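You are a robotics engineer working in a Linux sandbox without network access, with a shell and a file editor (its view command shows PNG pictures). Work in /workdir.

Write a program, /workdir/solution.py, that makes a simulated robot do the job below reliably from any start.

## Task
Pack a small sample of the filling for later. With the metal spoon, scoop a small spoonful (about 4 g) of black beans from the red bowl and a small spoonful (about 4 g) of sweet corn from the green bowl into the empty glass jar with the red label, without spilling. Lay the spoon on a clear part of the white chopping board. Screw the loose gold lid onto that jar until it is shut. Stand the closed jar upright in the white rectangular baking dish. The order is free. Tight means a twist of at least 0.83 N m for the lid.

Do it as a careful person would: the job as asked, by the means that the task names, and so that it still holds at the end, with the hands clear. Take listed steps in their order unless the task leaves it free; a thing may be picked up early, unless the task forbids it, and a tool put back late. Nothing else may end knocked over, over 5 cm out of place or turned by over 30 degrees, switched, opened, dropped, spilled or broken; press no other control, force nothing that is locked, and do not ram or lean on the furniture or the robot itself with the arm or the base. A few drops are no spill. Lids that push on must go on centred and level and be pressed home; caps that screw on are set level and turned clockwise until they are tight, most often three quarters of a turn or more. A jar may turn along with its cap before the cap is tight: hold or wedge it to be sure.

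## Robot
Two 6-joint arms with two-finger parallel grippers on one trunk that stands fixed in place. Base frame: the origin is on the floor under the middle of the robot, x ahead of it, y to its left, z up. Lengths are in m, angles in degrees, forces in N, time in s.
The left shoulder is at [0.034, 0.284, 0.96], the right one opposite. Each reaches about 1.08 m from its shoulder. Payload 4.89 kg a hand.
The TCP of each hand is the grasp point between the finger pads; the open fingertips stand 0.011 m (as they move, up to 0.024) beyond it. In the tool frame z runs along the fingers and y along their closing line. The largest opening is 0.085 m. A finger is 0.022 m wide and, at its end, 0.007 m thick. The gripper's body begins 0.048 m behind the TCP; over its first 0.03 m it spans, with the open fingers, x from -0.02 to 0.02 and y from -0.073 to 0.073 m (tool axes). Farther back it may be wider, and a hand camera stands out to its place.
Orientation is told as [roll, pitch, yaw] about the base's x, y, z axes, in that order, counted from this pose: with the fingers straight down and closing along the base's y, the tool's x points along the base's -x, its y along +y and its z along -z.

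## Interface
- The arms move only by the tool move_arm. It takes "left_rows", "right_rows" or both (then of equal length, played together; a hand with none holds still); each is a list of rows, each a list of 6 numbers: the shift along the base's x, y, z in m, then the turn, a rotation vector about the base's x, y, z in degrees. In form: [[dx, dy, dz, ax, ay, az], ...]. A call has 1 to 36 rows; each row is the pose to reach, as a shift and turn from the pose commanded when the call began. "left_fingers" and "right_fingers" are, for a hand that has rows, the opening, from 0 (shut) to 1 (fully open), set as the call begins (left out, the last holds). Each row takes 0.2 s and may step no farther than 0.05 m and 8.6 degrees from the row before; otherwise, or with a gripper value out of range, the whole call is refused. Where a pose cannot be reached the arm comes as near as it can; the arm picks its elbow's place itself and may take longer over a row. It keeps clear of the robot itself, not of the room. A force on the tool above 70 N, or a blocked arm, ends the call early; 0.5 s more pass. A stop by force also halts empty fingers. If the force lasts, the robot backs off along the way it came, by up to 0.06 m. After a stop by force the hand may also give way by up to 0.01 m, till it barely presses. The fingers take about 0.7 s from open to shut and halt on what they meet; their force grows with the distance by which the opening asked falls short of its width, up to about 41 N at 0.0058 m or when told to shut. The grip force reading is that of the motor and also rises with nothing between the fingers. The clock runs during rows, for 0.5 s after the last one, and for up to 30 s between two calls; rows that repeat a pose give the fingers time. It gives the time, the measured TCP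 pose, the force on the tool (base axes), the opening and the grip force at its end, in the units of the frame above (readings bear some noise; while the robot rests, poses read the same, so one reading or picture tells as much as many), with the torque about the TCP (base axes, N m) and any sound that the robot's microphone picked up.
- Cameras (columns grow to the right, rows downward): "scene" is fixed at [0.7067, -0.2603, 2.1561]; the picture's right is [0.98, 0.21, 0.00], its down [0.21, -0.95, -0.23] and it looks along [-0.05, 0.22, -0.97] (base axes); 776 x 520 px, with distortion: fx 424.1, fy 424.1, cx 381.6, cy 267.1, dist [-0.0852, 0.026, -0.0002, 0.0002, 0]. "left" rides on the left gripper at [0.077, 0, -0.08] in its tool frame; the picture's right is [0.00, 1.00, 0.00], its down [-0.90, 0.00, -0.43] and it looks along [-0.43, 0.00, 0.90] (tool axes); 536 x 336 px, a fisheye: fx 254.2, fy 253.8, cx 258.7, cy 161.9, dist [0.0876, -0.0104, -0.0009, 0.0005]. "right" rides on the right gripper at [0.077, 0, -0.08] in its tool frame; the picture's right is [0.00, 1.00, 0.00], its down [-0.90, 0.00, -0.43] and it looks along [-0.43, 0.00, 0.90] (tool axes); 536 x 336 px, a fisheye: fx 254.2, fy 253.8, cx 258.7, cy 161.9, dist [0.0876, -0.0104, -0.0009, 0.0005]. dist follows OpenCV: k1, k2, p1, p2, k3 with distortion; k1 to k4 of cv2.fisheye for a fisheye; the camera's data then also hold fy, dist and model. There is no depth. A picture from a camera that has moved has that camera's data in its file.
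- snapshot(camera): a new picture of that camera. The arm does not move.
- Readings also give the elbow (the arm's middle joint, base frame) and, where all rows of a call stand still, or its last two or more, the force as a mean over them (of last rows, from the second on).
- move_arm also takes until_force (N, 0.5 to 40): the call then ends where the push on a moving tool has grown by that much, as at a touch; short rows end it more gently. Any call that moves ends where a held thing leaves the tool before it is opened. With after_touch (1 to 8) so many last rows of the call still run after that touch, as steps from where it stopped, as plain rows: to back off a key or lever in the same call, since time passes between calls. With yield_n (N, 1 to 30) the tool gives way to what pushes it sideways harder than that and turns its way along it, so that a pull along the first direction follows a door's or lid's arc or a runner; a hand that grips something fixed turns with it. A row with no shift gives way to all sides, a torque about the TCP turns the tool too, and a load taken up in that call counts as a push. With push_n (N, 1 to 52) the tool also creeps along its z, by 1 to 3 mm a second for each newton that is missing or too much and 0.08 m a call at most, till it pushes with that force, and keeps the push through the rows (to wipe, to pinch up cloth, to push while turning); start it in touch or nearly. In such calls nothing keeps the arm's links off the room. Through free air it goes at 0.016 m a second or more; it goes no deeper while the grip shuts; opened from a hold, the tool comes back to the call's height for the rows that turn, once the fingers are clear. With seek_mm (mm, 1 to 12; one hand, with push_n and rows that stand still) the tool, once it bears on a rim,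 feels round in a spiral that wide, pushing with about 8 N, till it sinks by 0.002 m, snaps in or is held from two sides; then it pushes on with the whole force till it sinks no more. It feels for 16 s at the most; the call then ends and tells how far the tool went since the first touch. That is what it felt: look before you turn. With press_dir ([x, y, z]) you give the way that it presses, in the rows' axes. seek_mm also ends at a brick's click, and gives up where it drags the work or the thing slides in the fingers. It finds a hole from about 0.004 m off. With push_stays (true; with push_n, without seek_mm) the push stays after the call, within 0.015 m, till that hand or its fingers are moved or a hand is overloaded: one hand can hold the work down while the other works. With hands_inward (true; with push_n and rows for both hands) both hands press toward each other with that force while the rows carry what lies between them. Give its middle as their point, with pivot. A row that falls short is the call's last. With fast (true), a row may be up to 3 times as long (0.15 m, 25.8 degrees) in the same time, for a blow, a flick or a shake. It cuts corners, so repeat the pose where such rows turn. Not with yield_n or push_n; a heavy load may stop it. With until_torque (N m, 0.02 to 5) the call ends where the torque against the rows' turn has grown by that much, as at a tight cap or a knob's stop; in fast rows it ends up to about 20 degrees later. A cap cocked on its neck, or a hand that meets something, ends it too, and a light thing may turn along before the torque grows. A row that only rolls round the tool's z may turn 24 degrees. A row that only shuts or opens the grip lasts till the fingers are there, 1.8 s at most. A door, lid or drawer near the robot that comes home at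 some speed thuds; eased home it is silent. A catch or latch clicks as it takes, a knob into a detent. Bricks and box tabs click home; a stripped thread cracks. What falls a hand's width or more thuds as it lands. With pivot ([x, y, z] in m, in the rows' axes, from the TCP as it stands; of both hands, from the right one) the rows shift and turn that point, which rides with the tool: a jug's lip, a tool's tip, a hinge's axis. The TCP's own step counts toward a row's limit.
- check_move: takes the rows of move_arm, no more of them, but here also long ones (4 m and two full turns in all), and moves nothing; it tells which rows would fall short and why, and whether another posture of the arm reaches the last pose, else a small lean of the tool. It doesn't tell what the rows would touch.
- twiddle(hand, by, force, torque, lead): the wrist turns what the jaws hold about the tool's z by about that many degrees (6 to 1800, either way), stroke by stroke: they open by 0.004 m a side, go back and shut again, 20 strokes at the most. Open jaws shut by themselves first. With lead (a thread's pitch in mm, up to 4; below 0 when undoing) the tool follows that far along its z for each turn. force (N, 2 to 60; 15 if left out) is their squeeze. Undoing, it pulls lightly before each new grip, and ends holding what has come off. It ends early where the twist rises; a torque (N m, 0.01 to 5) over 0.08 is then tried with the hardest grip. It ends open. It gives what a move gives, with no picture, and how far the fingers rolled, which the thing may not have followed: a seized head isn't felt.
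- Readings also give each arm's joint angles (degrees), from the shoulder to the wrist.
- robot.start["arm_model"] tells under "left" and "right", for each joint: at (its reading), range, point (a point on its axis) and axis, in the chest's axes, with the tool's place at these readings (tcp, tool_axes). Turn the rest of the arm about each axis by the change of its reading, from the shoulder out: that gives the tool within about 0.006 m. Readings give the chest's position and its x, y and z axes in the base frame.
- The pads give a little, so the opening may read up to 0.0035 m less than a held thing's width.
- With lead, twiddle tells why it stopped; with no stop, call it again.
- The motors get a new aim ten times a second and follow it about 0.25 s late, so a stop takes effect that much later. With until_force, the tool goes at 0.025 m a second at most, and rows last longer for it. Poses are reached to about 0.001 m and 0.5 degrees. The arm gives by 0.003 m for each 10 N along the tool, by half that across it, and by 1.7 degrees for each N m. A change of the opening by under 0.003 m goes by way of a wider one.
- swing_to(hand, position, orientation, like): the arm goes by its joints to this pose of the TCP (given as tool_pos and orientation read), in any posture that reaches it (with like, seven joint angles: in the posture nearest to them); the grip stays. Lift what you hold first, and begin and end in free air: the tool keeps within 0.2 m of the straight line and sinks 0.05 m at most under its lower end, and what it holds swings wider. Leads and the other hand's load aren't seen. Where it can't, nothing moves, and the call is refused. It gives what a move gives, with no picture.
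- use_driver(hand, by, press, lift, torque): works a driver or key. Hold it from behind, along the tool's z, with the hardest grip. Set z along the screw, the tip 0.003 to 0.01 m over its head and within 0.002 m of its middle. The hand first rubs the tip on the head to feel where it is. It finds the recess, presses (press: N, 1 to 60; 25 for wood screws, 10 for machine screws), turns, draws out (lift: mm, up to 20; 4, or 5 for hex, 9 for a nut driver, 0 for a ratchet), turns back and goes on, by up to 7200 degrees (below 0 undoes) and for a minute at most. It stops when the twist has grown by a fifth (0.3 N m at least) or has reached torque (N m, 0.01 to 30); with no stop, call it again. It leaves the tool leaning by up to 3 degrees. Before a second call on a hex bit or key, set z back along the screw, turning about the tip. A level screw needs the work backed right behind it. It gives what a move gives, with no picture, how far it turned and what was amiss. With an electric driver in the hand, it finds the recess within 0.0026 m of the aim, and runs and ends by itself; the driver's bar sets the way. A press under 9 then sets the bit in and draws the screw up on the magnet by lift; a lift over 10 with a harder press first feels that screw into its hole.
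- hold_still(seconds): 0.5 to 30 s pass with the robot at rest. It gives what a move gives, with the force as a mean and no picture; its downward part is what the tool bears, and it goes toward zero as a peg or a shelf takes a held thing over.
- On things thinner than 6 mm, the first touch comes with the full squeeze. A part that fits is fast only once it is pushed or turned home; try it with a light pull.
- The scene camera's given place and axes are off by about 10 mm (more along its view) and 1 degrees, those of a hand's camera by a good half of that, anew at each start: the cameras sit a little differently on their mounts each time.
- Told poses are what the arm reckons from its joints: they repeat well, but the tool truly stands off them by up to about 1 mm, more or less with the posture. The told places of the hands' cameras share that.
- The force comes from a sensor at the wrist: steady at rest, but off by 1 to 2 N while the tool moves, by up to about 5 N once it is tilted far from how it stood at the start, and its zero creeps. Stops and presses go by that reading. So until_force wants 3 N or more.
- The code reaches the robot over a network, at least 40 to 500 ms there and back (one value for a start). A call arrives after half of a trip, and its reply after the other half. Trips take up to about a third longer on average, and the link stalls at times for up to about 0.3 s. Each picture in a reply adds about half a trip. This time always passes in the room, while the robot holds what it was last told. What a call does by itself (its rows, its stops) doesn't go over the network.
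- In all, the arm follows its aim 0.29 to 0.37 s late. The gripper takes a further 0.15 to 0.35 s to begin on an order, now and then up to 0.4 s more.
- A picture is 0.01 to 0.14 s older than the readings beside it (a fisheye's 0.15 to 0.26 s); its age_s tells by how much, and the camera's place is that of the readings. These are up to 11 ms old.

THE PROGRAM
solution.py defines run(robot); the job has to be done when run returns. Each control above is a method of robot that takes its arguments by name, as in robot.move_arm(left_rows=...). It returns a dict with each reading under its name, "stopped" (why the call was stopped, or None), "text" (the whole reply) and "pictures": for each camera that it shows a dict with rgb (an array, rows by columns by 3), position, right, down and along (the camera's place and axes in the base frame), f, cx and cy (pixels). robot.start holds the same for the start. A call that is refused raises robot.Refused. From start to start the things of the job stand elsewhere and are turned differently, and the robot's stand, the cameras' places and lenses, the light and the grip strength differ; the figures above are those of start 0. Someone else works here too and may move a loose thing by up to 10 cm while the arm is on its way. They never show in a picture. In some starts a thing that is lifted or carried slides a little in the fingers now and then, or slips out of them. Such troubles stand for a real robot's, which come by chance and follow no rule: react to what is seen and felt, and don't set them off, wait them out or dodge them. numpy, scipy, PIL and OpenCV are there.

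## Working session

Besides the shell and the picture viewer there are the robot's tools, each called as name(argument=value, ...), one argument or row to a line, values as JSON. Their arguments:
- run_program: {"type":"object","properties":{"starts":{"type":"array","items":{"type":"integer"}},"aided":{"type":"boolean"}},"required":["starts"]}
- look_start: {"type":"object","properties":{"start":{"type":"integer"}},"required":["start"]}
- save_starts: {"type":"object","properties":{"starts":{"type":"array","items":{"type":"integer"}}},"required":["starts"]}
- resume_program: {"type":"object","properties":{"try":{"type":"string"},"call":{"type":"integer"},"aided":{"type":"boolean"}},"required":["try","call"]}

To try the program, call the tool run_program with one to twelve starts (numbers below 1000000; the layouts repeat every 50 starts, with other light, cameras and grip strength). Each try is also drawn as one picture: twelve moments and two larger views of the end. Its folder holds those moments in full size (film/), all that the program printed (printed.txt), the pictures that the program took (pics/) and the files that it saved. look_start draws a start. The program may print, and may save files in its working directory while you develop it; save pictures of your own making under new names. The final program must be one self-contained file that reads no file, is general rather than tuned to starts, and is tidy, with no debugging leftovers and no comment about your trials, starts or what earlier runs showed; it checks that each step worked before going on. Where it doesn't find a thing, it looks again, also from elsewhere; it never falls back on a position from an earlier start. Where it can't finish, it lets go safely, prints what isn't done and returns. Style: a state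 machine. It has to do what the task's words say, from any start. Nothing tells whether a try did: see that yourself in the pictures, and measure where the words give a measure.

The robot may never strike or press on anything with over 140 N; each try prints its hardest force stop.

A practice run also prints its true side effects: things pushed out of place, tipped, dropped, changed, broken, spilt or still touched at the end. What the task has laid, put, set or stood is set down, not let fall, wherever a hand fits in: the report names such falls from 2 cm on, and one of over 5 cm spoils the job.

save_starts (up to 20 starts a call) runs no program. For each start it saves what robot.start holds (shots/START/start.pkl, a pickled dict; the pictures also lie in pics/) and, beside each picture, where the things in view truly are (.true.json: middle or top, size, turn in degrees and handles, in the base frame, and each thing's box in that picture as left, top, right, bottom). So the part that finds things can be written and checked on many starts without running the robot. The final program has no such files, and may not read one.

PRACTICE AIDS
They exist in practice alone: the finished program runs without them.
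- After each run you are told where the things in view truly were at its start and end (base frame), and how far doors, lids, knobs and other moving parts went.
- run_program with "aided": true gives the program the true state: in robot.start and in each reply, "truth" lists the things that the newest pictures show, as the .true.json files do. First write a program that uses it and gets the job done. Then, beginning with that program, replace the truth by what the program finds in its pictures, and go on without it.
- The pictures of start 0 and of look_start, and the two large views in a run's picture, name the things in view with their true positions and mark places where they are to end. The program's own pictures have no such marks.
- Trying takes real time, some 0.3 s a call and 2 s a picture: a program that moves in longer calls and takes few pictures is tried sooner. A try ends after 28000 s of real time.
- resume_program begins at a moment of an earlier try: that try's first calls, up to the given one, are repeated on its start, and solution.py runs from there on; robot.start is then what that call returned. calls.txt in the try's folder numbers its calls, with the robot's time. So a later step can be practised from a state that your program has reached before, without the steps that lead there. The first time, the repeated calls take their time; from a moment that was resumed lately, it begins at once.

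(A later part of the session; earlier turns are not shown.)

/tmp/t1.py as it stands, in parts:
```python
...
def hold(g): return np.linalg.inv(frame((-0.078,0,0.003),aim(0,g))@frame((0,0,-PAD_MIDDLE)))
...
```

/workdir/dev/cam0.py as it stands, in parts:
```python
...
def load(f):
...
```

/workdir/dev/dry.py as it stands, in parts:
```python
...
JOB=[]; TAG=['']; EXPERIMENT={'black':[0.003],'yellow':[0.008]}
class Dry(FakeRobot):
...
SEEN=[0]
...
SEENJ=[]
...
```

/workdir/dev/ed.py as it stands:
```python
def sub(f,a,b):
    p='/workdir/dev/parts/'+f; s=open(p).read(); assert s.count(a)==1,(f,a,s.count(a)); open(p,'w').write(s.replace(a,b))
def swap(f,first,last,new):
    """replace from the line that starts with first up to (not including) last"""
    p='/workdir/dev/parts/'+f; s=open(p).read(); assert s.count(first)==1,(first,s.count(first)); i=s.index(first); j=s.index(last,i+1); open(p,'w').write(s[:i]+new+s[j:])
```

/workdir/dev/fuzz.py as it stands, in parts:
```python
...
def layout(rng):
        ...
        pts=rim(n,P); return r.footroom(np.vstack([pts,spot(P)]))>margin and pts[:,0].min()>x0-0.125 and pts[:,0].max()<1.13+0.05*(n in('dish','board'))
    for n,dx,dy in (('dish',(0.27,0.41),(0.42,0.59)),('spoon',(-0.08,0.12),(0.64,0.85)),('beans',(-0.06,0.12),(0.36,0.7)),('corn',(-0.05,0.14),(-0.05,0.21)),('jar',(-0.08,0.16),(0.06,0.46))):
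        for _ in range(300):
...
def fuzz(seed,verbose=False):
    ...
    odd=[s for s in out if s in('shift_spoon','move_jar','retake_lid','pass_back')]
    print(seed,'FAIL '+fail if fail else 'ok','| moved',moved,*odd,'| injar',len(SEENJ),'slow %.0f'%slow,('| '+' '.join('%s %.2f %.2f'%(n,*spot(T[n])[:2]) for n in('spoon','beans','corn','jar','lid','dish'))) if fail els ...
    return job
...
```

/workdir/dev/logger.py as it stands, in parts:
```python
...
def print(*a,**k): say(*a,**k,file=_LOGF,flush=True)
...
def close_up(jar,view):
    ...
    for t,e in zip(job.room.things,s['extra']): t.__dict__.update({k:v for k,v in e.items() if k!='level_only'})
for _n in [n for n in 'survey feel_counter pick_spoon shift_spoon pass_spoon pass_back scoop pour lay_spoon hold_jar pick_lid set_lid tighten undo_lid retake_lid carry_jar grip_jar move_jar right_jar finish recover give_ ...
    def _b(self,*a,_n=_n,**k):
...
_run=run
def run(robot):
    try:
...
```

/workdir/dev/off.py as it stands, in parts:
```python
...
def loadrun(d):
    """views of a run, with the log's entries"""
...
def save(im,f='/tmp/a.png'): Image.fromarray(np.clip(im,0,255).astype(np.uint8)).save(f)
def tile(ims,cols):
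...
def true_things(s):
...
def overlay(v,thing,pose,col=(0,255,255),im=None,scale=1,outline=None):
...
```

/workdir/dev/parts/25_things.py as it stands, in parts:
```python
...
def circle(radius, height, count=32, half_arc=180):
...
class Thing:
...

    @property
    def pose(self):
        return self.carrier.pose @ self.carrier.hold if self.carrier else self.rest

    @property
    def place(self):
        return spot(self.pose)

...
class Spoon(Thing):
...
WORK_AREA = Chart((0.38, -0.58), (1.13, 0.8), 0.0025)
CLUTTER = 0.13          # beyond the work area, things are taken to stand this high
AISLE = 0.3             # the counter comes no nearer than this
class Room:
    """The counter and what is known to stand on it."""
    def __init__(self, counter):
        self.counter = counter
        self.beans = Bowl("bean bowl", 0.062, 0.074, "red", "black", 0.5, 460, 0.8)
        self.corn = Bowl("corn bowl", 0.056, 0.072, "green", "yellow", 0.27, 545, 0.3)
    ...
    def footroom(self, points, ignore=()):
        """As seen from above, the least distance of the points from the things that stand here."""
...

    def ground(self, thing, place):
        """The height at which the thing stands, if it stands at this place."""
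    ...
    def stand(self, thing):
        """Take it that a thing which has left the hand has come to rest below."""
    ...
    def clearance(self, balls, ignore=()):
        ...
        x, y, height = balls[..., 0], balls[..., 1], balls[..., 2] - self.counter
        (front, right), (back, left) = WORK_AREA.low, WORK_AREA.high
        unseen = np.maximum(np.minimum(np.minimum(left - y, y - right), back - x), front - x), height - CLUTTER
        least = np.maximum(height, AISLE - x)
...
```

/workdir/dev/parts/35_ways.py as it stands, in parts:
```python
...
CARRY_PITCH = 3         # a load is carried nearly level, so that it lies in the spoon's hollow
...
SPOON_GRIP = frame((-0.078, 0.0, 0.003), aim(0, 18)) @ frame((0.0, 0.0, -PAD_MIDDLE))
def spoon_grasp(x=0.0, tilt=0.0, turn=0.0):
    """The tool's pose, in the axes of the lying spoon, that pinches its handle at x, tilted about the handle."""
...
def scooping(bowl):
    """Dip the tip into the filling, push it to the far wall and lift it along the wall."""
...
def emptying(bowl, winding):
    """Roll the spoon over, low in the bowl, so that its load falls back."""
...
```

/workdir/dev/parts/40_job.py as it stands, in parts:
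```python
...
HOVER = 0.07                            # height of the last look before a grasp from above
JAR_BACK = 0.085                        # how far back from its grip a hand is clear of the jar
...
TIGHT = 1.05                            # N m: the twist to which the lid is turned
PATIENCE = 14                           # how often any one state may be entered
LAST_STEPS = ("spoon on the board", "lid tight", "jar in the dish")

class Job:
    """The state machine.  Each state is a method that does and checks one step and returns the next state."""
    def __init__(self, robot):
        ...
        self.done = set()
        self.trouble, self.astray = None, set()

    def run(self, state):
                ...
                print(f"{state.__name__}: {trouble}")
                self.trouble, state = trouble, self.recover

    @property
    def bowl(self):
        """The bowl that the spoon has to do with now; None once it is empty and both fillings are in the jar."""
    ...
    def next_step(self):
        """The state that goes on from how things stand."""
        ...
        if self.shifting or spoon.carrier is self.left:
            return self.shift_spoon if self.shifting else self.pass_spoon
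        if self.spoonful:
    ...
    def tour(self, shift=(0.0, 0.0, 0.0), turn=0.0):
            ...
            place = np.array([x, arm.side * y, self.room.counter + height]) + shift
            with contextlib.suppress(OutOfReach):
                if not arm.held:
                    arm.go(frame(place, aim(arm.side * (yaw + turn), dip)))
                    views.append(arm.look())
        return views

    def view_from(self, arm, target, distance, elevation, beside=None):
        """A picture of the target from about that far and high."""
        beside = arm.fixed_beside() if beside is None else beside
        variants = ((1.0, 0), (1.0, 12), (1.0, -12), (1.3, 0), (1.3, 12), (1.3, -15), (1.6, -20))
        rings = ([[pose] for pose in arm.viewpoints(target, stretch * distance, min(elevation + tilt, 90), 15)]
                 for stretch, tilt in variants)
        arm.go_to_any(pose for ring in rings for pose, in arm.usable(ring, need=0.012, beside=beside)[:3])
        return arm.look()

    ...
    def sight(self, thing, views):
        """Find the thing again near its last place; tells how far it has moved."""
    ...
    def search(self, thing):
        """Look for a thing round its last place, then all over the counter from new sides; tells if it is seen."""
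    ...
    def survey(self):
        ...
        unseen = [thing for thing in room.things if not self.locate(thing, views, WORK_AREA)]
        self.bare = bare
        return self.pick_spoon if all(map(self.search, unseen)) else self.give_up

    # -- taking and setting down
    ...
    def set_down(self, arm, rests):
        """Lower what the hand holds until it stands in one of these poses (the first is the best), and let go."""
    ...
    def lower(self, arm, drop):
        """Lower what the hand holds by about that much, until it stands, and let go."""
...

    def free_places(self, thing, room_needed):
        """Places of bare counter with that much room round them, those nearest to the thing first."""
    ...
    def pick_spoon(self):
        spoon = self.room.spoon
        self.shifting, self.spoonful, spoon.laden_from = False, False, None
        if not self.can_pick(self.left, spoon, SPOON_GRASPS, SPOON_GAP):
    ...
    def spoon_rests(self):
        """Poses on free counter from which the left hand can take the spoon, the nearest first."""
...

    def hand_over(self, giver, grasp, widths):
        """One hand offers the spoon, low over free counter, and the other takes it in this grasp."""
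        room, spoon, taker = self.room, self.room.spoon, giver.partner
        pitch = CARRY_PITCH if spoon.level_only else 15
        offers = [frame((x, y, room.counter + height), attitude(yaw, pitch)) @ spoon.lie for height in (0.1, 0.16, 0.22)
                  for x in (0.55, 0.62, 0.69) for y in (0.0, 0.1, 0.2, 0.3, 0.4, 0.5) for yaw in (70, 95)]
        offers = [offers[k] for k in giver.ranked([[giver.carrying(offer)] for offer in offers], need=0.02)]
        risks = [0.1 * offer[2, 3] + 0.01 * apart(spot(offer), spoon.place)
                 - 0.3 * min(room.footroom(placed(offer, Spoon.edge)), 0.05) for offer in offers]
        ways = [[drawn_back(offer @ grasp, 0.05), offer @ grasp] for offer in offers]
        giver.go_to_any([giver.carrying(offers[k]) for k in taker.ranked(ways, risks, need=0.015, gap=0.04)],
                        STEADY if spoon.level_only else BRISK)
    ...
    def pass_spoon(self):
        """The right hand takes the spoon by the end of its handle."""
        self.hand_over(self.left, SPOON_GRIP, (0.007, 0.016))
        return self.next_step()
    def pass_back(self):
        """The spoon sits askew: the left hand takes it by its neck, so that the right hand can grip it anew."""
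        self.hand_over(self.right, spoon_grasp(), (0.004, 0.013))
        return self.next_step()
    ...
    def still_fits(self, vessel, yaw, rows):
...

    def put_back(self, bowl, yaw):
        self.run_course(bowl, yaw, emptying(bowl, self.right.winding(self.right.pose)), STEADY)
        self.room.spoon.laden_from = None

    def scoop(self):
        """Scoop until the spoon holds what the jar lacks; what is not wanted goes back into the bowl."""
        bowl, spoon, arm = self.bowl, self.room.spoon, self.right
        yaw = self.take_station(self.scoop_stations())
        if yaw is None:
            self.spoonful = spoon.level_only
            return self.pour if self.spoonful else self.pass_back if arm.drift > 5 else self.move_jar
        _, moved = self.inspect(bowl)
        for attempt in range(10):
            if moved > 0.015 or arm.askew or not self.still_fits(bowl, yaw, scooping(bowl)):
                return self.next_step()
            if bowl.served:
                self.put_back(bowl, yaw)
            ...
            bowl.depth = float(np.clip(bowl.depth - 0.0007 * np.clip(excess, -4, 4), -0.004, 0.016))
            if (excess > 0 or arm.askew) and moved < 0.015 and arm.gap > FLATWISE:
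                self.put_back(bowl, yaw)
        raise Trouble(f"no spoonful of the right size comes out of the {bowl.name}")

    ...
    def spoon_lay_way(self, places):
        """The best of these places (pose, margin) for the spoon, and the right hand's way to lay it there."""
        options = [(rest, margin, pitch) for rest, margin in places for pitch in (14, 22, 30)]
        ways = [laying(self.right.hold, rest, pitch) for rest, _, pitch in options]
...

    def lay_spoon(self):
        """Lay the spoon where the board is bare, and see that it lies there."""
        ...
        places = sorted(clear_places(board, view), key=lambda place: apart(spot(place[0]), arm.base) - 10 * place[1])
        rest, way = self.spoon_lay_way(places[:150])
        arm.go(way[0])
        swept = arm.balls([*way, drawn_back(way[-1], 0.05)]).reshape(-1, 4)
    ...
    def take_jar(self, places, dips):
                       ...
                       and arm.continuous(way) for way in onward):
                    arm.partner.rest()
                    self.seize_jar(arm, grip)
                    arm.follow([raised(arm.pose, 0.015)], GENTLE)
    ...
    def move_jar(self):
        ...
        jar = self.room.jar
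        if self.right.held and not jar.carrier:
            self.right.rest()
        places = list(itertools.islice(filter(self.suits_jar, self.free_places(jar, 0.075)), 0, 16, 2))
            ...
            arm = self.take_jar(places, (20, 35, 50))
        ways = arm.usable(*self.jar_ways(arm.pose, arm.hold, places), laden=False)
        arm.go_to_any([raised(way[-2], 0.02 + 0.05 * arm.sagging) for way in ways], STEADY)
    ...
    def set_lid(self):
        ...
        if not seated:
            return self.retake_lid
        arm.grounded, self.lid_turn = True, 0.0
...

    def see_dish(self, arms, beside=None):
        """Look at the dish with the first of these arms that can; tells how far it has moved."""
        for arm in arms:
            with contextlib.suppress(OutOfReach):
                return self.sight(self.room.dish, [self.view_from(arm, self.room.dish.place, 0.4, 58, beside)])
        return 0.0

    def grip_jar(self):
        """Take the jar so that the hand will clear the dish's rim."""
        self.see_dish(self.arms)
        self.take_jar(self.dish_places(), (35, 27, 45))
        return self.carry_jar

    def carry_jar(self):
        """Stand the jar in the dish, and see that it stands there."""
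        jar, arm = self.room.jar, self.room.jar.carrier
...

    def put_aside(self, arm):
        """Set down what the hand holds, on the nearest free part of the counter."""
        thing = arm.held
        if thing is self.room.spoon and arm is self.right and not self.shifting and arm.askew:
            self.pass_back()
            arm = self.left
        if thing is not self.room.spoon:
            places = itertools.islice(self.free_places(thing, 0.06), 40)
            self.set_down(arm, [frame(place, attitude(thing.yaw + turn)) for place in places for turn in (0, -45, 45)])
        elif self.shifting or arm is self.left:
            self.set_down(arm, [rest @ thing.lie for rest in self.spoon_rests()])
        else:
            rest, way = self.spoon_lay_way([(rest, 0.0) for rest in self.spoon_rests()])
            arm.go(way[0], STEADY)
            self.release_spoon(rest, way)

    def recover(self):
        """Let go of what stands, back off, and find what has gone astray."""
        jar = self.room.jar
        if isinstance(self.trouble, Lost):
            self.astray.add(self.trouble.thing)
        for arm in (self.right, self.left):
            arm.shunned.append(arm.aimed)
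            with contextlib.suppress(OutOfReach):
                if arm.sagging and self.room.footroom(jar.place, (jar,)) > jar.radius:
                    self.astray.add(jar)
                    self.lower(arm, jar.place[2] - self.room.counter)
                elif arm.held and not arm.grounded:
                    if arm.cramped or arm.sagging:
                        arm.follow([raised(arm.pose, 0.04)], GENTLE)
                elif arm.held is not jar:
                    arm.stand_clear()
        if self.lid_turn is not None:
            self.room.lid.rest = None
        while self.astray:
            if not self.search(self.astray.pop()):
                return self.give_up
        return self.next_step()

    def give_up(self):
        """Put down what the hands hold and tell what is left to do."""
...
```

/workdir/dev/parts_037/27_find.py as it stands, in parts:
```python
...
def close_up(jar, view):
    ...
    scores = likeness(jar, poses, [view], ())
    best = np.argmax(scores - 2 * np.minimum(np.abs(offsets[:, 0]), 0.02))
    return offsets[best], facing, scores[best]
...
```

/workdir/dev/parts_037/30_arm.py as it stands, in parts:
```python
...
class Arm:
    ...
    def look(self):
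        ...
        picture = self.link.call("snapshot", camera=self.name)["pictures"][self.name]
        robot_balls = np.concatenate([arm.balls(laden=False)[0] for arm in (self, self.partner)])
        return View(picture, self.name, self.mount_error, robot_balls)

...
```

```bash
cd /workdir; cat > /tmp/pan.py <<'EOF'
import sys; sys.path.insert(0,'/workdir/dev')
exec(open('/workdir/dev/off.py').read())
vs,log=loadrun('/workdir/runs/041_start20')
ims=[]
for v in vs[:10]:
    if v.hand=='right':
        im=v.rgb.copy()
        for y in (-0.35,-0.4,-0.45,-0.5,-0.55):
            for z in (0.91,1.0,1.05):
                p=v.pixels(np.array([0.6,y,z])); cv2.circle(im,tuple(int(x) for x in p),2,{0.91:(0,255,0),1.0:(0,255,255),1.05:(0,0,255)}[z],-1)
        ims.append(im)
save(tile(ims,3))
EOF
python3 /tmp/pan.py; grep -h -o "frying pan[^;]*" runs/*/printed.txt 2>/dev/null | head -3; python3 - <<'EOF'
import json,glob
for f in sorted(glob.glob('/workdir/shots/*/pics/*.true.json')):
    for t in json.load(open(f))['things']:
        if 'pan' in t['name']: print(f,t)
EOF
```

```text
(no output)
```

View /tmp/a.png

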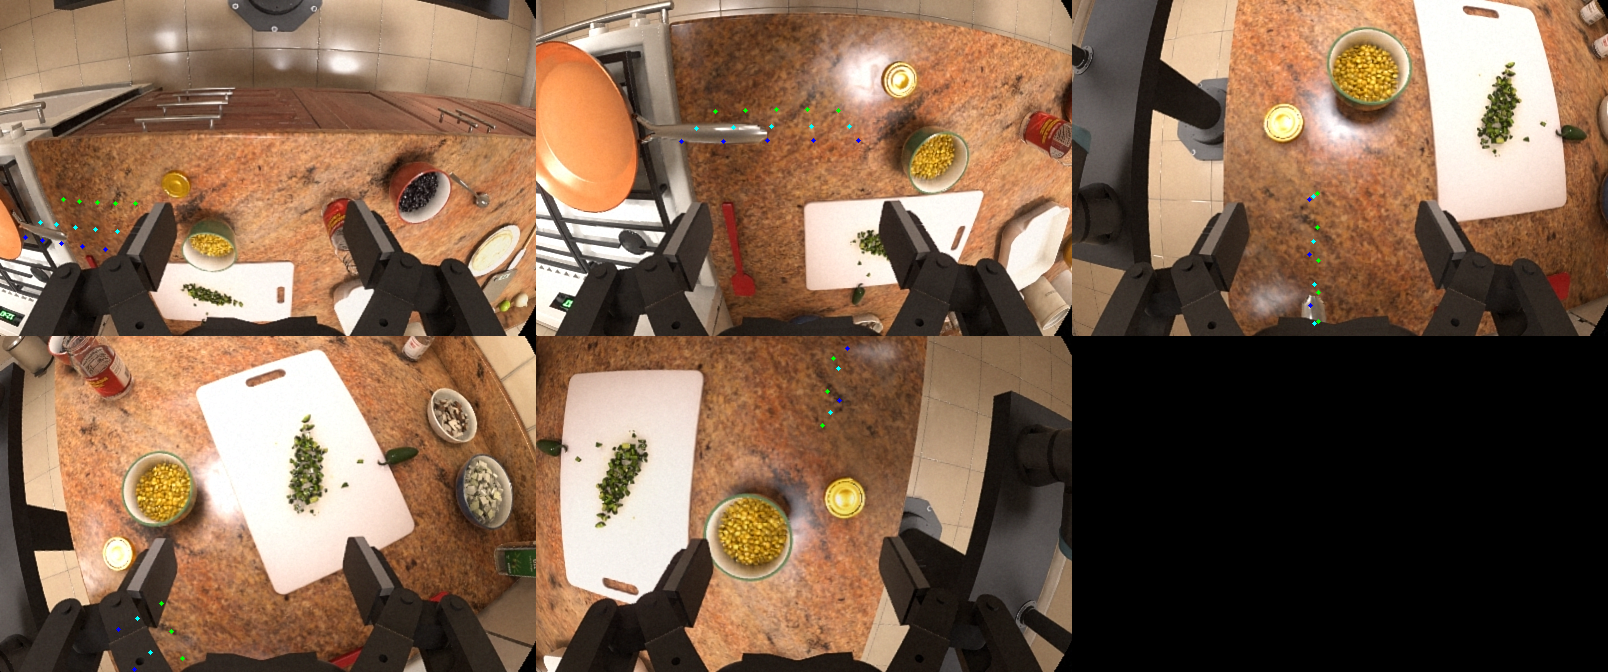

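```bash
cd /workdir; cat > /tmp/droop.py <<'EOF'
import sys; sys.path.insert(0,'/workdir/dev')
exec(open('/workdir/dev/off.py').read())
for d in sorted(glob.glob('/workdir/runs/038_*')+glob.glob('/workdir/runs/041_*')+glob.glob('/workdir/runs/037_*')):
    log=pickle.load(open(glob.glob(d+'/**/log.pkl',recursive=True)[0],'rb')); out=[]
    for e in log['views']:
        if e['hand']=='left' and 'spoon' in e and 'right' in e:
            if e['right']['held']=='spoon':
                z=(np.linalg.inv(e['spoon'])@e['right']['pose'])[:3,2]; out.append('%d'%round(np.degrees(np.arctan2(-z[2],z[0]))))
            elif e['left']['held']=='spoon': out.append('|')
    print(d[-12:],' '.join(out))
vs,log=loadrun('/workdir/runs/041_start23'); v=vs[45]; room=Room(0.91); P=v.log['belief']['jar']
im=overlay(v,room.jar,P,scale=2); print(v.log['left']['pose'].round(3), v.hand); save(im)
EOF
python3 /tmp/droop.py
```

```text
037_start200 | 19 19 16 17 16 16 17 18 17 17 17 17 17 17 17 15 17 17 17 16 17 17 16 16 17 17 18 16 16 16 16 17
037_start202 | 19 18 19 19 19 19 18 18 19 18 19 19 19 19 19 19 19 20 19 19 19 21
037_start203 | 18 18 18 17 18 18 18 18 19
037_start205 | 18 18 18 17 20 19 17 18 18 19 18 18 17 17 19
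037_start206 | 18 18 13 16 13 12 13 13 11 6 3 -5 -1 -2 | 20
037_start208 | 17 19 19 20 20 18 19 19 19 20 20 18 18 19 18 19 19 19 19 18 20 18
037_start209 | 18 18 18 18 18 19 19 18 19 18 19 19 18 19 19 18 18 19 19
037_start210 | 18 17 18 18 18 18 18 18 18 18 18 17 17 18 18 17 18 18 17 17 17
037_start212 | 15 16 14 13 14 15 10 10 | 19 15 15 15 17 13 13 11 10 9
037_start213 | 19 19 18 17 18 17 18 19 18 18 18 18 18 18 18 17 15 15 17 16 17 18 18 19 17 18 18 18 18 20 18 16 19
037_start215 | 19 17 19 17 18 18 18 18 19 18 18 18 18 19 18 18 18 18 17 18 18 18 18 18 18 18 18 17 18 17 18 18 17 17 18 18 19 18 17 15 18 17 15 18 17 16
037_start217 | 19 19 19 17 13 13 12 13 10 8
038_start200 | 20 19 18 17 17 19 18 19 18 21 17 18 17 17 17 17 17 17 18
038_start205 | 17 17 16 19 19 17 18 17 18 19 19 18 18
038_start213 | 20 18 18 18 18 19 20 18 18 19 18 18 18 17 19
038_start215 | 18 18 18 18 18 16 16 16 18 18 18 17 15 17 17
038_start251 | 19 18 18 19 21 19 18 19 20
038_start252 | 20 19 20 19 18 18 18 19 20 19 19 19 17 18 18 18 17 19
038_start253 | 18 19 15 16 17 18 18 18 15 16 15 15 12 12 8 8 7 6 8
038_start254 | 19 20 19 18 17 19 19 19 19 19 18 16 17 17 17 16 16 16 16 13 18 19
/041_start20 | 15 17 13 12 9 10 9 | 17 16 14 15 15 15 15 17 13 12 12 12
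/041_start23 | 18 17 18 18 18 18 16 16 15 16 14 13 15 10 8
/041_start27 | 14 14 12 11 12 12 11 13 | 14 15 14 17 15 14 14 15 15 14 14 10 6 | 17 17 14 15 13 12 8 10 | 18 18 15 12 8 5 | 17 19 18 10
/041_start28 | 18 12 12 9 8 6 4 4 | 19 19 16 17 16 9 8 5 5 3 0 | 14 8 -2 14 17 13 11 9 9 11
[[ 0.061  0.986 -0.158  0.586]
 [ 0.338 -0.169 -0.926 -0.047]
 [-0.939  0.004 -0.344  1.028]
 [ 0.     0.     0.     1.   ]] left
```

View /tmp/a.png

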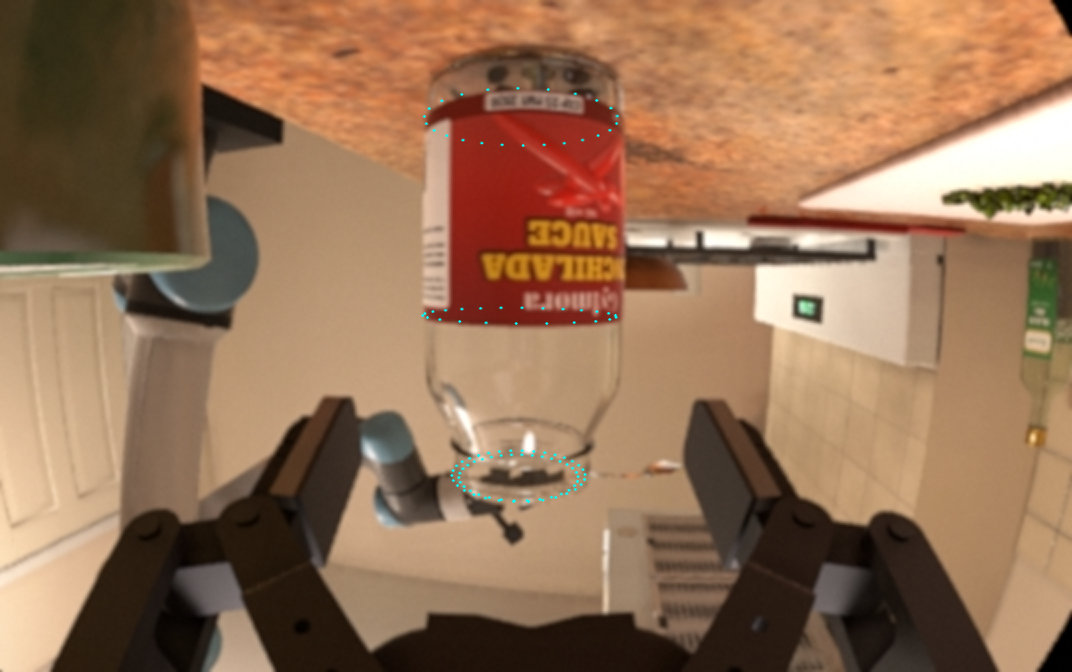

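```bash
cd /workdir; cp -r dev/parts dev/parts_039; cat > /tmp/cu.py <<'EOF'
import sys; sys.path.insert(0,'/workdir/dev')
exec(open('/workdir/dev/off.py').read())
import re
for d in ['/workdir/runs/041_start23','/workdir/runs/041_start28','/workdir/runs/041_start20','/workdir/runs/038_start251','/workdir/runs/038_start254']:
    vs,log=loadrun(d); txt=open(glob.glob(d+'/**/log.txt',recursive=True)[0]).read()
    for k in map(int,re.findall(r'own view (\d+)',txt)):
        v=vs[k]; jar=Room(0.91).jar; jar.rest=v.log['belief']['jar']; facing = attitude(bearing(jar.place - v.origin))
        def near(shift):
            off=np.array(list(itertools.product(np.arange(-3,4)*0.003,np.arange(-6,7)*0.001,(-0.0015,0,0.0015))))
            sc=likeness(jar,np.array([frame(jar.place+facing@(o+shift),facing) for o in off]),[v],()); return sc.max()
        print(d[-8:],k,'best %.2f'%close_up(jar,v)[2],'near %.2f'%near(np.zeros(3)),'| if belief were off:',' '.join('%.2f'%near(np.array(s)) for s in((0.02,0,0),(-0.02,0,0),(0.03,0,0),(-0.03,0,0),(0.05,0,0),(-0.05,0,0),(0,0.015,0),(0,-0.015,0),(0.02,0.012,0),(0.02,-0.012,0))))
EOF
python3 /tmp/cu.py
cat > /tmp/e3.py <<'EOF'
exec(open('/workdir/dev/ed.py').read())
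T,A,W,J='25_things.py','30_arm.py','35_ways.py','40_job.py'
sub(T,"CLUTTER = 0.13          # beyond the work area, things are taken to stand this high","CLUTTER = 0.135         # beyond the work area, or right of all the job's things, others may stand this high")
sub(T,"""        self.counter = counter
        self.beans""","""        self.counter, self.right_end = counter, WORK_AREA.low[1]
        self.beans""")
sub(T,"""        (front, right), (back, left) = WORK_AREA.low, WORK_AREA.high
""","""        front, right, (back, left) = WORK_AREA.low[0], self.right_end, WORK_AREA.high
""")
sub(T,'''    def ground(self, thing, place):''','''    def fence_in(self):
        """Take the free part of the counter to end just right of the things that have been found."""
        line = WORK_AREA.points(self.counter)[::8].swapaxes(0, 1)
        self.right_end = next(row[0, 1] for row in line if self.footroom(row) < 0.035)

    def ground(self, thing, place):''')
sub(A,"""        robot_balls = np.concatenate([arm.balls(laden=False)[0] for arm in (self, self.partner)])
        return View(picture, self.name, self.mount_error, robot_balls)""","""        in_the_way = [arm.balls(laden=arm.held is self.room.jar)[0] for arm in (self, self.partner)]
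        return View(picture, self.name, self.mount_error, np.concatenate(in_the_way))""")
sub(A,'''    @property
    def askew(self):''','''    @property
    def drooping(self):
        return self.drift > 5

    @property
    def askew(self):''')
sub(J,"PATIENCE = 14 ","PATIENCE = 24 ")
sub(J,"""        self.trouble, self.astray = None, set()
""","""        self.troubles, self.astray = [], set()
""")
sub(J,"""                self.trouble, state = trouble, self.recover
""","""                self.troubles.append(trouble)
                state = self.recover
""")
sub(J,"""        self.bare = bare
        return self.pick_spoon if all(map(self.search, unseen)) else self.give_up
""","""        if not all(map(self.search, unseen)):
            return self.give_up
        self.bare = bare
        room.fence_in()
        return self.pick_spoon
""")
sub(J,"self.shifting, self.spoonful, spoon.laden_from = False, False, None","self.shifting = self.spoonful = False")
sub(J,"""        if yaw is None:
            self.spoonful = spoon.level_only
            return self.pour if self.spoonful else self.pass_back if arm.drift > 5 else self.move_jar
        _, moved = self.inspect(bowl)
        for attempt in range(10):
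            if moved > 0.015 or arm.askew or not self.still_fits(bowl, yaw, scooping(bowl)):
                return self.next_step()
""","""        if yaw is None:
            self.spoonful = bowl.served
            return self.pour if self.spoonful else self.pass_back if arm.drooping else self.move_jar
        _, moved = self.inspect(bowl)
        for attempt in range(10):
            if moved > 0.015 or arm.askew or not self.still_fits(bowl, yaw, scooping(bowl)):
                return self.next_step()
""")
sub(J,'''    def put_back(self, bowl, yaw):
        self.run_course(bowl, yaw, emptying(bowl, self.right.winding(self.right.pose)), STEADY)
        self.room.spoon.laden_from = None
''','''    def put_back(self, bowl, yaw):
        """Empty the spoon into the bowl, if the arm has the room; tells whether it has."""
        rows = emptying(bowl, self.right.winding(self.right.pose))
        if fits := self.still_fits(bowl, yaw, rows):
            self.run_course(bowl, yaw, rows, STEADY)
            self.room.spoon.laden_from = None
        return fits
''')
sub(J,"""            if (excess > 0 or arm.askew) and moved < 0.015 and arm.gap > FLATWISE:
                self.put_back(bowl, yaw)
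""","""            if (excess > 0 or arm.askew) and moved < 0.015 and arm.gap > FLATWISE and not self.put_back(bowl, yaw):
                return self.next_step()
""")
sub(J,"""        if yaw is None:
            return self.move_jar
        load, moved""","""        if yaw is None:
            return self.pass_back if arm.askew else self.move_jar
        load, moved""")
sub(J,"for pitch in (14, 22, 30)]","for pitch in (14, 22, 30, 38)]")
sub(J,'''        rest, way = self.spoon_lay_way(places[:150])
''','''        rest, way = self.spoon_lay_way(places[:200])
''')
sub(J,"""                    arm.partner.rest()
                    self.seize_jar(arm, grip)""","""                    if not arm.partner.held:
                        arm.partner.rest()
                    self.seize_jar(arm, grip)""")
swap(J,"        if self.right.held and not jar.carrier:\n            self.right.rest()","        ways = arm.usable(*self.jar_ways(arm.pose, arm.hold, places)",'''        with contextlib.suppress(OutOfReach):
            if self.right.held and not jar.carrier:
                self.right.rest()
        places = list(itertools.islice(filter(self.suits_jar, self.free_places(jar, 0.075)), 0, 16, 2))
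        try:
            arm = jar.carrier or self.take_jar(places, (20, 35, 50))
        except OutOfReach:
            if self.right.held is self.room.spoon and self.right.drooping:
                return self.pass_back
            if not (self.right.held and places):
                raise
            self.put_aside(self.right)
            arm = self.take_jar(places, (20, 35, 50))
''')
swap(J,"    def see_dish(","    def grip_jar",'''    def see_dish(self, arms, beside=None):
        """Look at the dish, from higher or lower until a view shows it; tells how far it has moved."""
        dish, unseen = self.room.dish, None
        for elevation, arm in itertools.product((58, 42, 30), arms):
            try:
                return self.sight(dish, [self.view_from(arm, dish.place, 0.4, elevation, beside)])
            except Lost as trouble:
                unseen = trouble
            except OutOfReach:
                continue
        if unseen:
            raise unseen
        return 0.0

''')
swap(J,"    def put_aside(","def run(robot)",'''    def put_aside(self, arm):
        """Set down what the hand holds, on the nearest free part of the counter."""
        thing = arm.held
        if thing is self.room.spoon:
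            if arm is self.right and not self.shifting:
                self.pass_back()
            rests = [rest @ thing.lie for rest in self.spoon_rests()]
        else:
            places = itertools.islice(self.free_places(thing, 0.06), 40)
            rests = [frame(place, attitude(thing.yaw + turn)) for place in places for turn in (0, -45, 45)]
        self.set_down(thing.carrier, rests)

    def free_hands(self):
        """Let go of what stands, and set down what is carried."""
        if self.left.grounded:
            self.left.let_go(WIDEST_GAP, JAR_BACK)
        for arm in self.arms:
            if arm.held and not arm.grounded:
                self.put_aside(arm)

    def recover(self):
        """Let go of what stands, back off, and find what has gone astray."""
        jar, trouble = self.room.jar, self.troubles[-1]
        if isinstance(trouble, Lost):
            self.astray.add(trouble.thing)
        if self.room.spoon in self.astray:
            self.room.spoon.laden_from = None
        for arm in (self.right, self.left):
            arm.shunned.append(arm.aimed)
            with contextlib.suppress(OutOfReach):
                if arm.sagging and self.room.footroom(jar.place, (jar,)) > jar.radius and self.over_counter(jar):
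                    self.astray.add(jar)
                    self.lower(arm, jar.place[2] - self.room.counter)
                elif arm.held and not arm.grounded:
                    if arm.cramped or arm.sagging:
                        arm.follow([raised(arm.pose, 0.04)], GENTLE)
                elif arm.held is not jar:
                    arm.stand_clear()
        if self.lid_turn is not None:
            self.room.lid.rest = None
        while self.astray:
            if not self.search(self.astray.pop()):
                return self.give_up
        repeats = list(map(str, self.troubles)).count(str(trouble))
        return self.start_afresh if repeats % 2 == 0 and not isinstance(trouble, Lost) else self.next_step()

    def start_afresh(self):
        """The same trouble has come up again: take anew what the hands hold."""
        if self.right.held is self.room.spoon and self.right.drooping and not (self.shifting or self.left.held):
            return self.pass_back
        self.free_hands()
        for arm in self.arms:
            arm.rest()
        return self.next_step()

    def give_up(self):
        """Put down what the hands hold, wherever it will not fall, and tell what is left to do."""
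        with contextlib.suppress(Trouble):
            self.free_hands()
        for arm in (self.right, self.left):
            with contextlib.suppress(Trouble):
                if arm.grounded or not arm.held:
                    arm.stand_clear()
                elif self.over_counter(arm.held):
                    self.lower(arm, arm.held.place[2] - self.room.counter)
        undone = [f"a spoonful from the {bowl.name}" for bowl in (self.room.beans, self.room.corn) if not bowl.served]
        print("Not done:", ", ".join(undone + [step for step in LAST_STEPS if step not in self.done]))
        return None


''')
sub(J,'''    def free_places(self''','''    def over_counter(self, thing):
        return thing.place[0] > self.bare[:, 0].min() + 0.02

    def free_places(self''')
EOF
python3 /tmp/e3.py; sed -i 's/finish recover give_up/finish recover start_afresh give_up/' dev/logger.py; grep -n "release_spoon\|spoon_lay_way" dev/parts/40_job.py
```

```text
_start23 45 best 0.84 near 0.77 | if belief were off: 0.83 0.53 0.83 0.53 0.49 0.32 0.48 0.34 0.85 0.40
_start28 81 best 0.59 near 0.60 | if belief were off: 0.58 0.42 0.49 0.41 0.29 0.03 0.45 0.32 0.36 0.50
_start28 82 best 0.63 near 0.62 | if belief were off: 0.57 0.34 0.38 0.21 -0.01 0.07 0.38 0.31 0.34 0.47
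_start28 85 best 0.71 near 0.71 | if belief were off: 0.39 0.35 0.20 0.28 0.11 0.05 0.28 0.22 0.19 0.20
_start28 86 best 0.72 near 0.72 | if belief were off: 0.47 0.42 0.21 0.23 -0.00 0.05 0.33 0.25 0.31 0.25
_start20 61 best 0.68 near 0.68 | if belief were off: 0.54 0.48 0.43 0.46 0.26 0.13 0.28 0.49 0.44 0.51
_start20 62 best 0.71 near 0.71 | if belief were off: 0.44 0.40 0.32 0.27 0.12 0.06 0.33 0.45 0.27 0.41
_start20 65 best 0.70 near 0.70 | if belief were off: 0.42 0.35 0.16 0.26 0.13 0.07 0.23 0.34 0.19 0.27
_start20 66 best 0.67 near 0.68 | if belief were off: 0.49 0.43 0.25 0.25 0.12 0.05 0.25 0.35 0.29 0.30
start251 36 best 0.88 near 0.87 | if belief were off: 0.69 0.51 0.58 0.51 0.32 0.08 0.28 0.36 0.42 0.40
start251 37 best 0.87 near 0.87 | if belief were off: 0.51 0.49 0.51 0.35 0.25 0.02 0.28 0.31 0.38 0.37
start251 40 best 0.86 near 0.86 | if belief were off: 0.66 0.44 0.29 0.35 0.27 0.12 0.27 0.25 0.37 0.25
start251 41 best 0.84 near 0.84 | if belief were off: 0.68 0.42 0.55 0.33 0.27 0.03 0.31 0.31 0.49 0.49
start254 63 best 0.89 near 0.89 | if belief were off: 0.83 0.53 0.83 0.52 0.53 0.04 0.58 0.26 0.83 0.45
start254 64 best 0.88 near 0.88 | if belief were off: 0.67 0.50 0.60 0.25 0.29 0.07 0.54 0.20 0.63 0.35
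start254 67 best 0.85 near 0.85 | if belief were off: 0.70 0.45 0.41 0.27 0.21 0.09 0.44 0.21 0.50 0.24
start254 68 best 0.84 near 0.84 | if belief were off: 0.65 0.49 0.55 0.28 0.22 0.05 0.48 0.24 0.64 0.35
432:    def spoon_lay_way(self, places):
442:    def release_spoon(self, rest, way):
455:        rest, way = self.spoon_lay_way(places[:200])
464:        self.release_spoon(*self.spoon_lay_way([(rest, 0.0)]))
```

```bash
cd /workdir; cat > /tmp/e4.py <<'EOF'
exec(open('/workdir/dev/ed.py').read())
J='40_job.py'
sub(J,"if repeats % 2 == 0 and not isinstance(trouble, Lost) else","if repeats % 2 == 0 else")
sub('27_find.py',"best = np.argmax(scores - 2 * np.minimum(np.abs(offsets[:, 0]), 0.02))","best = np.argmax(scores - np.interp(np.abs(offsets[:, 0]), (0, 0.012, 0.018), (0, 0.024, 0.11)))")
swap(J,"    def release_spoon(","    def lay_spoon","")
sub(J,"""        self.release_spoon(*self.spoon_lay_way([(rest, 0.0)]))
""","""        rest, way = self.spoon_lay_way([(rest, 0.0)])
        arm.follow([raised(way[1], 0.008)], STEADY)
        arm.follow(way[1:], (0.005, 4.0), until_force=8)
        arm.let_go(0.04, 0.05)
        spoon.rest = rest
""")
EOF
python3 /tmp/e4.py
cat > dev/fuzz2.py <<'EOF'
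"""fuzz2.py range a b step | seeds | Lk : random layouts, whole state machine, drooping spoon"""
import sys; ARGS2=sys.argv[1:]; sys.argv=sys.argv[:1]
src=open('/workdir/dev/fuzz.py').read()
src=src.replace("(('dish',(0.27,0.41),(0.42,0.59)),('spoon',(-0.08,0.12),(0.64,0.85)),('beans',(-0.06,0.12),(0.36,0.7)),('corn',(-0.05,0.14),(-0.05,0.21)),('jar',(-0.08,0.16),(0.06,0.46)))","(('dish',(0.27,0.44),(0.42,0.61)),('spoon',(-0.08,0.12),(0.62,0.85)),('beans',(-0.06,0.16),(0.32,0.7)),('corn',(-0.06,0.14),(-0.05,0.31)),('jar',(-0.08,0.16),(0.06,0.46)))")
exec(src)
if os.environ.get('GRIP'): SPOON_GRIP = frame((-0.078, 0.0, 0.003), aim(0, float(os.environ['GRIP']))) @ frame((0.0, 0.0, -PAD_MIDDLE))
BOARD=[None]; RNG=[None]; LOAD=[0]
def _sample(s,points):
    x,y=points[...,0]-BOARD[0][0],points[...,1]-BOARD[0][1]
    rgb=np.full(points.shape,200.0); rgb[(np.abs(x-0.005)<0.055)&(np.abs(y)<0.095)]=0; rgb[y>0.165]=0
    return rgb,np.ones(points.shape[:2],bool)
_V.sample=_sample
def load_on(p,v,f):
    job=JOB[0]; b=job.bowl
    if job.link.robot.state=='pour':
        SEEN[0]=job.link.robot.rows; return LOAD[0]
    if job.room.spoon.laden_from: LOAD[0]=b.cover*RNG[0].choice([0.6,1.0,1.0,1.4])
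    return LOAD[0]
_rc=Job.run_course
def rc(self,vessel,*a):
    _rc(self,vessel,*a); LOAD[0]=0
Job.run_course=rc
_grip=Arm.grip
def grip(self,gap):
    rb=self.link.robot; st=rb.state; caller=sys._getframe(1).f_code.co_name
    if gap==0: rb.state={'hand_over':'pass_spoon' if self.name=='right' else 'pass_back','seize_jar':'grip_jar'}.get(caller,st)
    try: _grip(self,gap)
    finally: rb.state=st
Arm.grip=grip
def lower(self,arm,drop):
    thing=arm.held; arm.follow([raised(arm.pose,-drop)],CREEP); arm.let_go(arm.gap+0.02, JAR_BACK if thing is self.room.jar else HOVER); self.room.stand(thing)
Job.lower=lower
def fuzz2(seed,verbose=False):
    global calibrate,print
    if isinstance(seed,str):
        k,n=map(int,seed[1:].split('.')); T=true_things(k); moved=None; front=spot(T['lid'])[0]-0.14; rng=np.random.default_rng(n); slides=n>0
    else: k=seed%20; rng=np.random.default_rng(seed); T,moved,front=layout(rng); slides=rng.random()<0.6
    RNG[0]=rng; LOAD[0]=0; BOARD[0]=spot(T['board'])
    rb=Dry(k); job=Job(rb); job.room.counter=0.91; JOB[:]=[job]; SEENJ.clear()
    for n,p in T.items(): getattr(job.room,n).rest=p@frame((-0.02*(n=='board'),0,0))
    bare=np.array([(x,y,0.91) for x in np.arange(front+0.02,1.0,0.02) for y in np.arange(-0.5,0.66,0.02)]); bare=bare[[job.room.footroom(p)>0.02 for p in bare]]
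    calibrate=lambda *a:({'left':0,'right':0},0.91,bare)
    def refit(views):
        if job.room.spoon.carrier is job.right:
            d=rng.uniform(2,6) if slides and rng.random()<0.35 else rng.normal(0,0.4)
            job.right.hold=np.linalg.inv(frame(axes=np.eye(3)))@job.right.hold; H=job.right.hold; c=frame(np.linalg.inv(H)[:3]@np.r_[PAD_MIDDLE*UP,1])
            job.right.hold=H@c@frame(axes=attitude(0,d,rng.normal(0,0.7)))@np.linalg.inv(c)
    job.locate=lambda *a,**k: True; job.refit=refit
    out=[]; slow=[0]; msgs=[]
    for n in 'survey pick_spoon shift_spoon pass_spoon pass_back scoop pour lay_spoon hold_jar pick_lid set_lid tighten retake_lid carry_jar grip_jar move_jar recover start_afresh give_up'.split():
        def g(f=getattr(job,n),n=n):
            old=getattr(rb,'state',None); rb.state=n; out.append(n); t=time.process_time()
            try: return f()
            except Trouble:
                if verbose: traceback.print_exc(limit=-3)
                raise
            finally: slow[0]=max(slow[0],time.process_time()-t); rb.state=old
        g.__name__=n; setattr(job,n,g)
    print=lambda *a,**k: msgs.append(' '.join(map(str,a)))
    t=time.process_time(); job.run(job.survey)
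    ok='jar in the dish' in job.done; c=collections.Counter(s for s in out if s in('shift_spoon','move_jar','retake_lid','pass_back','start_afresh'))
    _print(seed,'ok' if ok else 'FAIL','slides' if slides else '','| moved',moved,dict(c),'slow %.0f/%.0f'%(slow[0],time.process_time()-t),dict(collections.Counter(m[:60] for m in msgs)),('| '+' '.join('%s %.2f %.2f'%(n,*spot(T[n])[:2]) for n in('spoon','beans','corn','jar','lid','dish'))) if not ok or verbose else '',' '.join(out) if verbose else '',flush=True)
    return job
if ARGS2:
    for s in (range(*map(int,ARGS2[1:4])) if ARGS2[0]=='range' else [a if a[0]=='L' else int(a) for a in ARGS2]): fuzz2(s,bool(os.environ.get('V')))
EOF
cat > dev/fuzz2.sh <<'EOF'
cd /workdir; export OMP_NUM_THREADS=1 OPENBLAS_NUM_THREADS=1
python3 dev/fuzz2.py range $1 $2 2 > /tmp/f1 2>&1 & python3 dev/fuzz2.py range $(($1+1)) $2 2 > /tmp/f2 2>&1; wait
cat /tmp/f1 /tmp/f2 > /tmp/f; echo ok $(grep -c " ok " /tmp/f) of $(wc -l < /tmp/f) shift $(grep -c shift_spoon /tmp/f) movejar $(grep -c move_jar /tmp/f) passback $(grep -c "'pass_back'" /tmp/f); grep -v " ok .* {} *$" /tmp/f | cut -c1-420
EOF
export OMP_NUM_THREADS=1; (timeout 250 python3 dev/fuzz2.py L20.0 L20.1 L23.0 L23.1 L23.2 L24.1 L7.1 L8.1 > /tmp/g1 2>&1 & timeout 250 python3 dev/fuzz2.py L27.0 L27.1 L27.2 L28.0 L28.1 L28.2 L13.1 L25.1 > /tmp/g2 2>&1; wait); cat /tmp/g1 /tmp/g2 | cut -c1-400
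```

```text
L20.0 ok  | moved None {} slow 1/7 {}  
L20.1 ok slides | moved None {} slow 3/9 {}  
L23.0 ok  | moved None {} slow 1/6 {}  
L23.1 ok slides | moved None {} slow 1/6 {}  
L23.2 ok slides | moved None {'pass_back': 1} slow 1/7 {}  
L24.1 ok slides | moved None {} slow 1/7 {}  
L7.1 ok slides | moved None {} slow 1/6 {}  
L8.1 ok slides | moved None {} slow 2/9 {}  
L27.0 ok  | moved None {} slow 1/7 {}  
L27.1 ok slides | moved None {} slow 1/7 {}  
L27.2 FAIL slides | moved None {'pass_back': 25, 'start_afresh': 12} slow 1/21 {'pass_back: the right hand finds no place that it can get to': 24, 'Not done: a spoonful from the bean bowl, a spoonful from the': 1} | spoon 0.57 0.42 beans 0.62 0.03 corn 0.67 -0.19 jar 0.49 -0.20 lid 0.55 -0.30 dish 0.92 0.21 
L28.0 ok  | moved None {} slow 1/7 {}  
L28.1 ok slides | moved None {} slow 1/6 {}  
L28.2 ok slides | moved None {'pass_back': 1} slow 1/8 {}  
L13.1 ok slides | moved None {} slow 1/7 {}  
L25.1 ok slides | moved None {} slow 1/7 {}  
```

```bash
cd /workdir; cat > /tmp/e5.py <<'EOF'
exec(open('/workdir/dev/ed.py').read())
J='40_job.py'
swap(J,"        pitch = CARRY_PITCH if spoon.level_only else 15","        ways = [[drawn_back(offer @ grasp, 0.05)",'''        pitch = CARRY_PITCH if spoon.level_only else 15
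        places = itertools.product((0.55, 0.62, 0.69), np.arange(0, 0.6, 0.1), room.counter + np.array([0.1, 0.16, 0.22]))
        offers = [frame(place, attitude(yaw, pitch)) @ spoon.lie for place in places for yaw in yaws]
        offers = [offers[k] for k in giver.ranked([[giver.carrying(offer)] for offer in offers], need=0.02)
                  if not spoon.level_only or giver.unwound(giver.carrying(offers[k]))]
        risks = [0.1 * offer[2, 3] + 0.01 * apart(spot(offer), spoon.place)
                 - 0.3 * min(room.footroom(placed(offer, Spoon.edge)), 0.05) for offer in offers]
''')
sub(J,"def hand_over(self, giver, grasp, widths):","def hand_over(self, giver, yaws, grasp, widths):")
sub(J,"self.hand_over(self.left, SPOON_GRIP,","self.hand_over(self.left, (70, 95), SPOON_GRIP,")
sub(J,"self.hand_over(self.right, spoon_grasp(),","self.hand_over(self.right, (95, 70, 40, 10, -20), spoon_grasp(),")
sub(J,"if not spoon.level_only or giver.unwound(giver.carrying(offers[k]))]","if giver is self.left or not spoon.level_only\n                  or giver.winding(giver.carrying(offers[k])) == giver.winding(giver.pose)]")
EOF
python3 /tmp/e5.py; export OMP_NUM_THREADS=1; python3 dev/fuzz2.py L27.2 | cut -c1-400;  timeout 550 sh dev/fuzz2.sh 4000 4070
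```

```text
L27.2 FAIL slides | moved None {'pass_back': 25, 'start_afresh': 12} slow 1/9 {'pass_back: the right hand finds no place that it can get to': 24, 'Not done: a spoonful from the bean bowl, a spoonful from the': 1} | spoon 0.57 0.42 beans 0.62 0.03 corn 0.67 -0.19 jar 0.49 -0.20 lid 0.55 -0.30 dish 0.92 0.21 
ok 68 of 70 shift 0 movejar 11 passback 26
4003 FAIL slides | moved spoon {'pass_back': 25, 'start_afresh': 11} slow 3/69 {'pass_back: the right hand finds no place that it can get to': 23, 'Not done: a spoonful from the bean bowl, a spoonful from the': 1} | spoon 0.55 0.57 beans 0.49 0.32 corn 0.55 -0.06 jar 0.43 0.18 lid 0.50 -0.25 dish 0.80 0.20 
4027 ok slides | moved None {'pass_back': 2, 'move_jar': 2, 'start_afresh': 1} slow 51/107 {'move_jar: no hand can carry the jar': 2}  
4045 FAIL slides | moved None {'pass_back': 25, 'start_afresh': 11} slow 1/10 {'pass_back: the right hand finds no place that it can get to': 23, 'Not done: a spoonful from the corn bowl, spoon on the board,': 1} | spoon 0.53 0.40 beans 0.48 0.04 corn 0.61 -0.20 jar 0.66 -0.00 lid 0.50 -0.30 dish 0.84 0.28 
```

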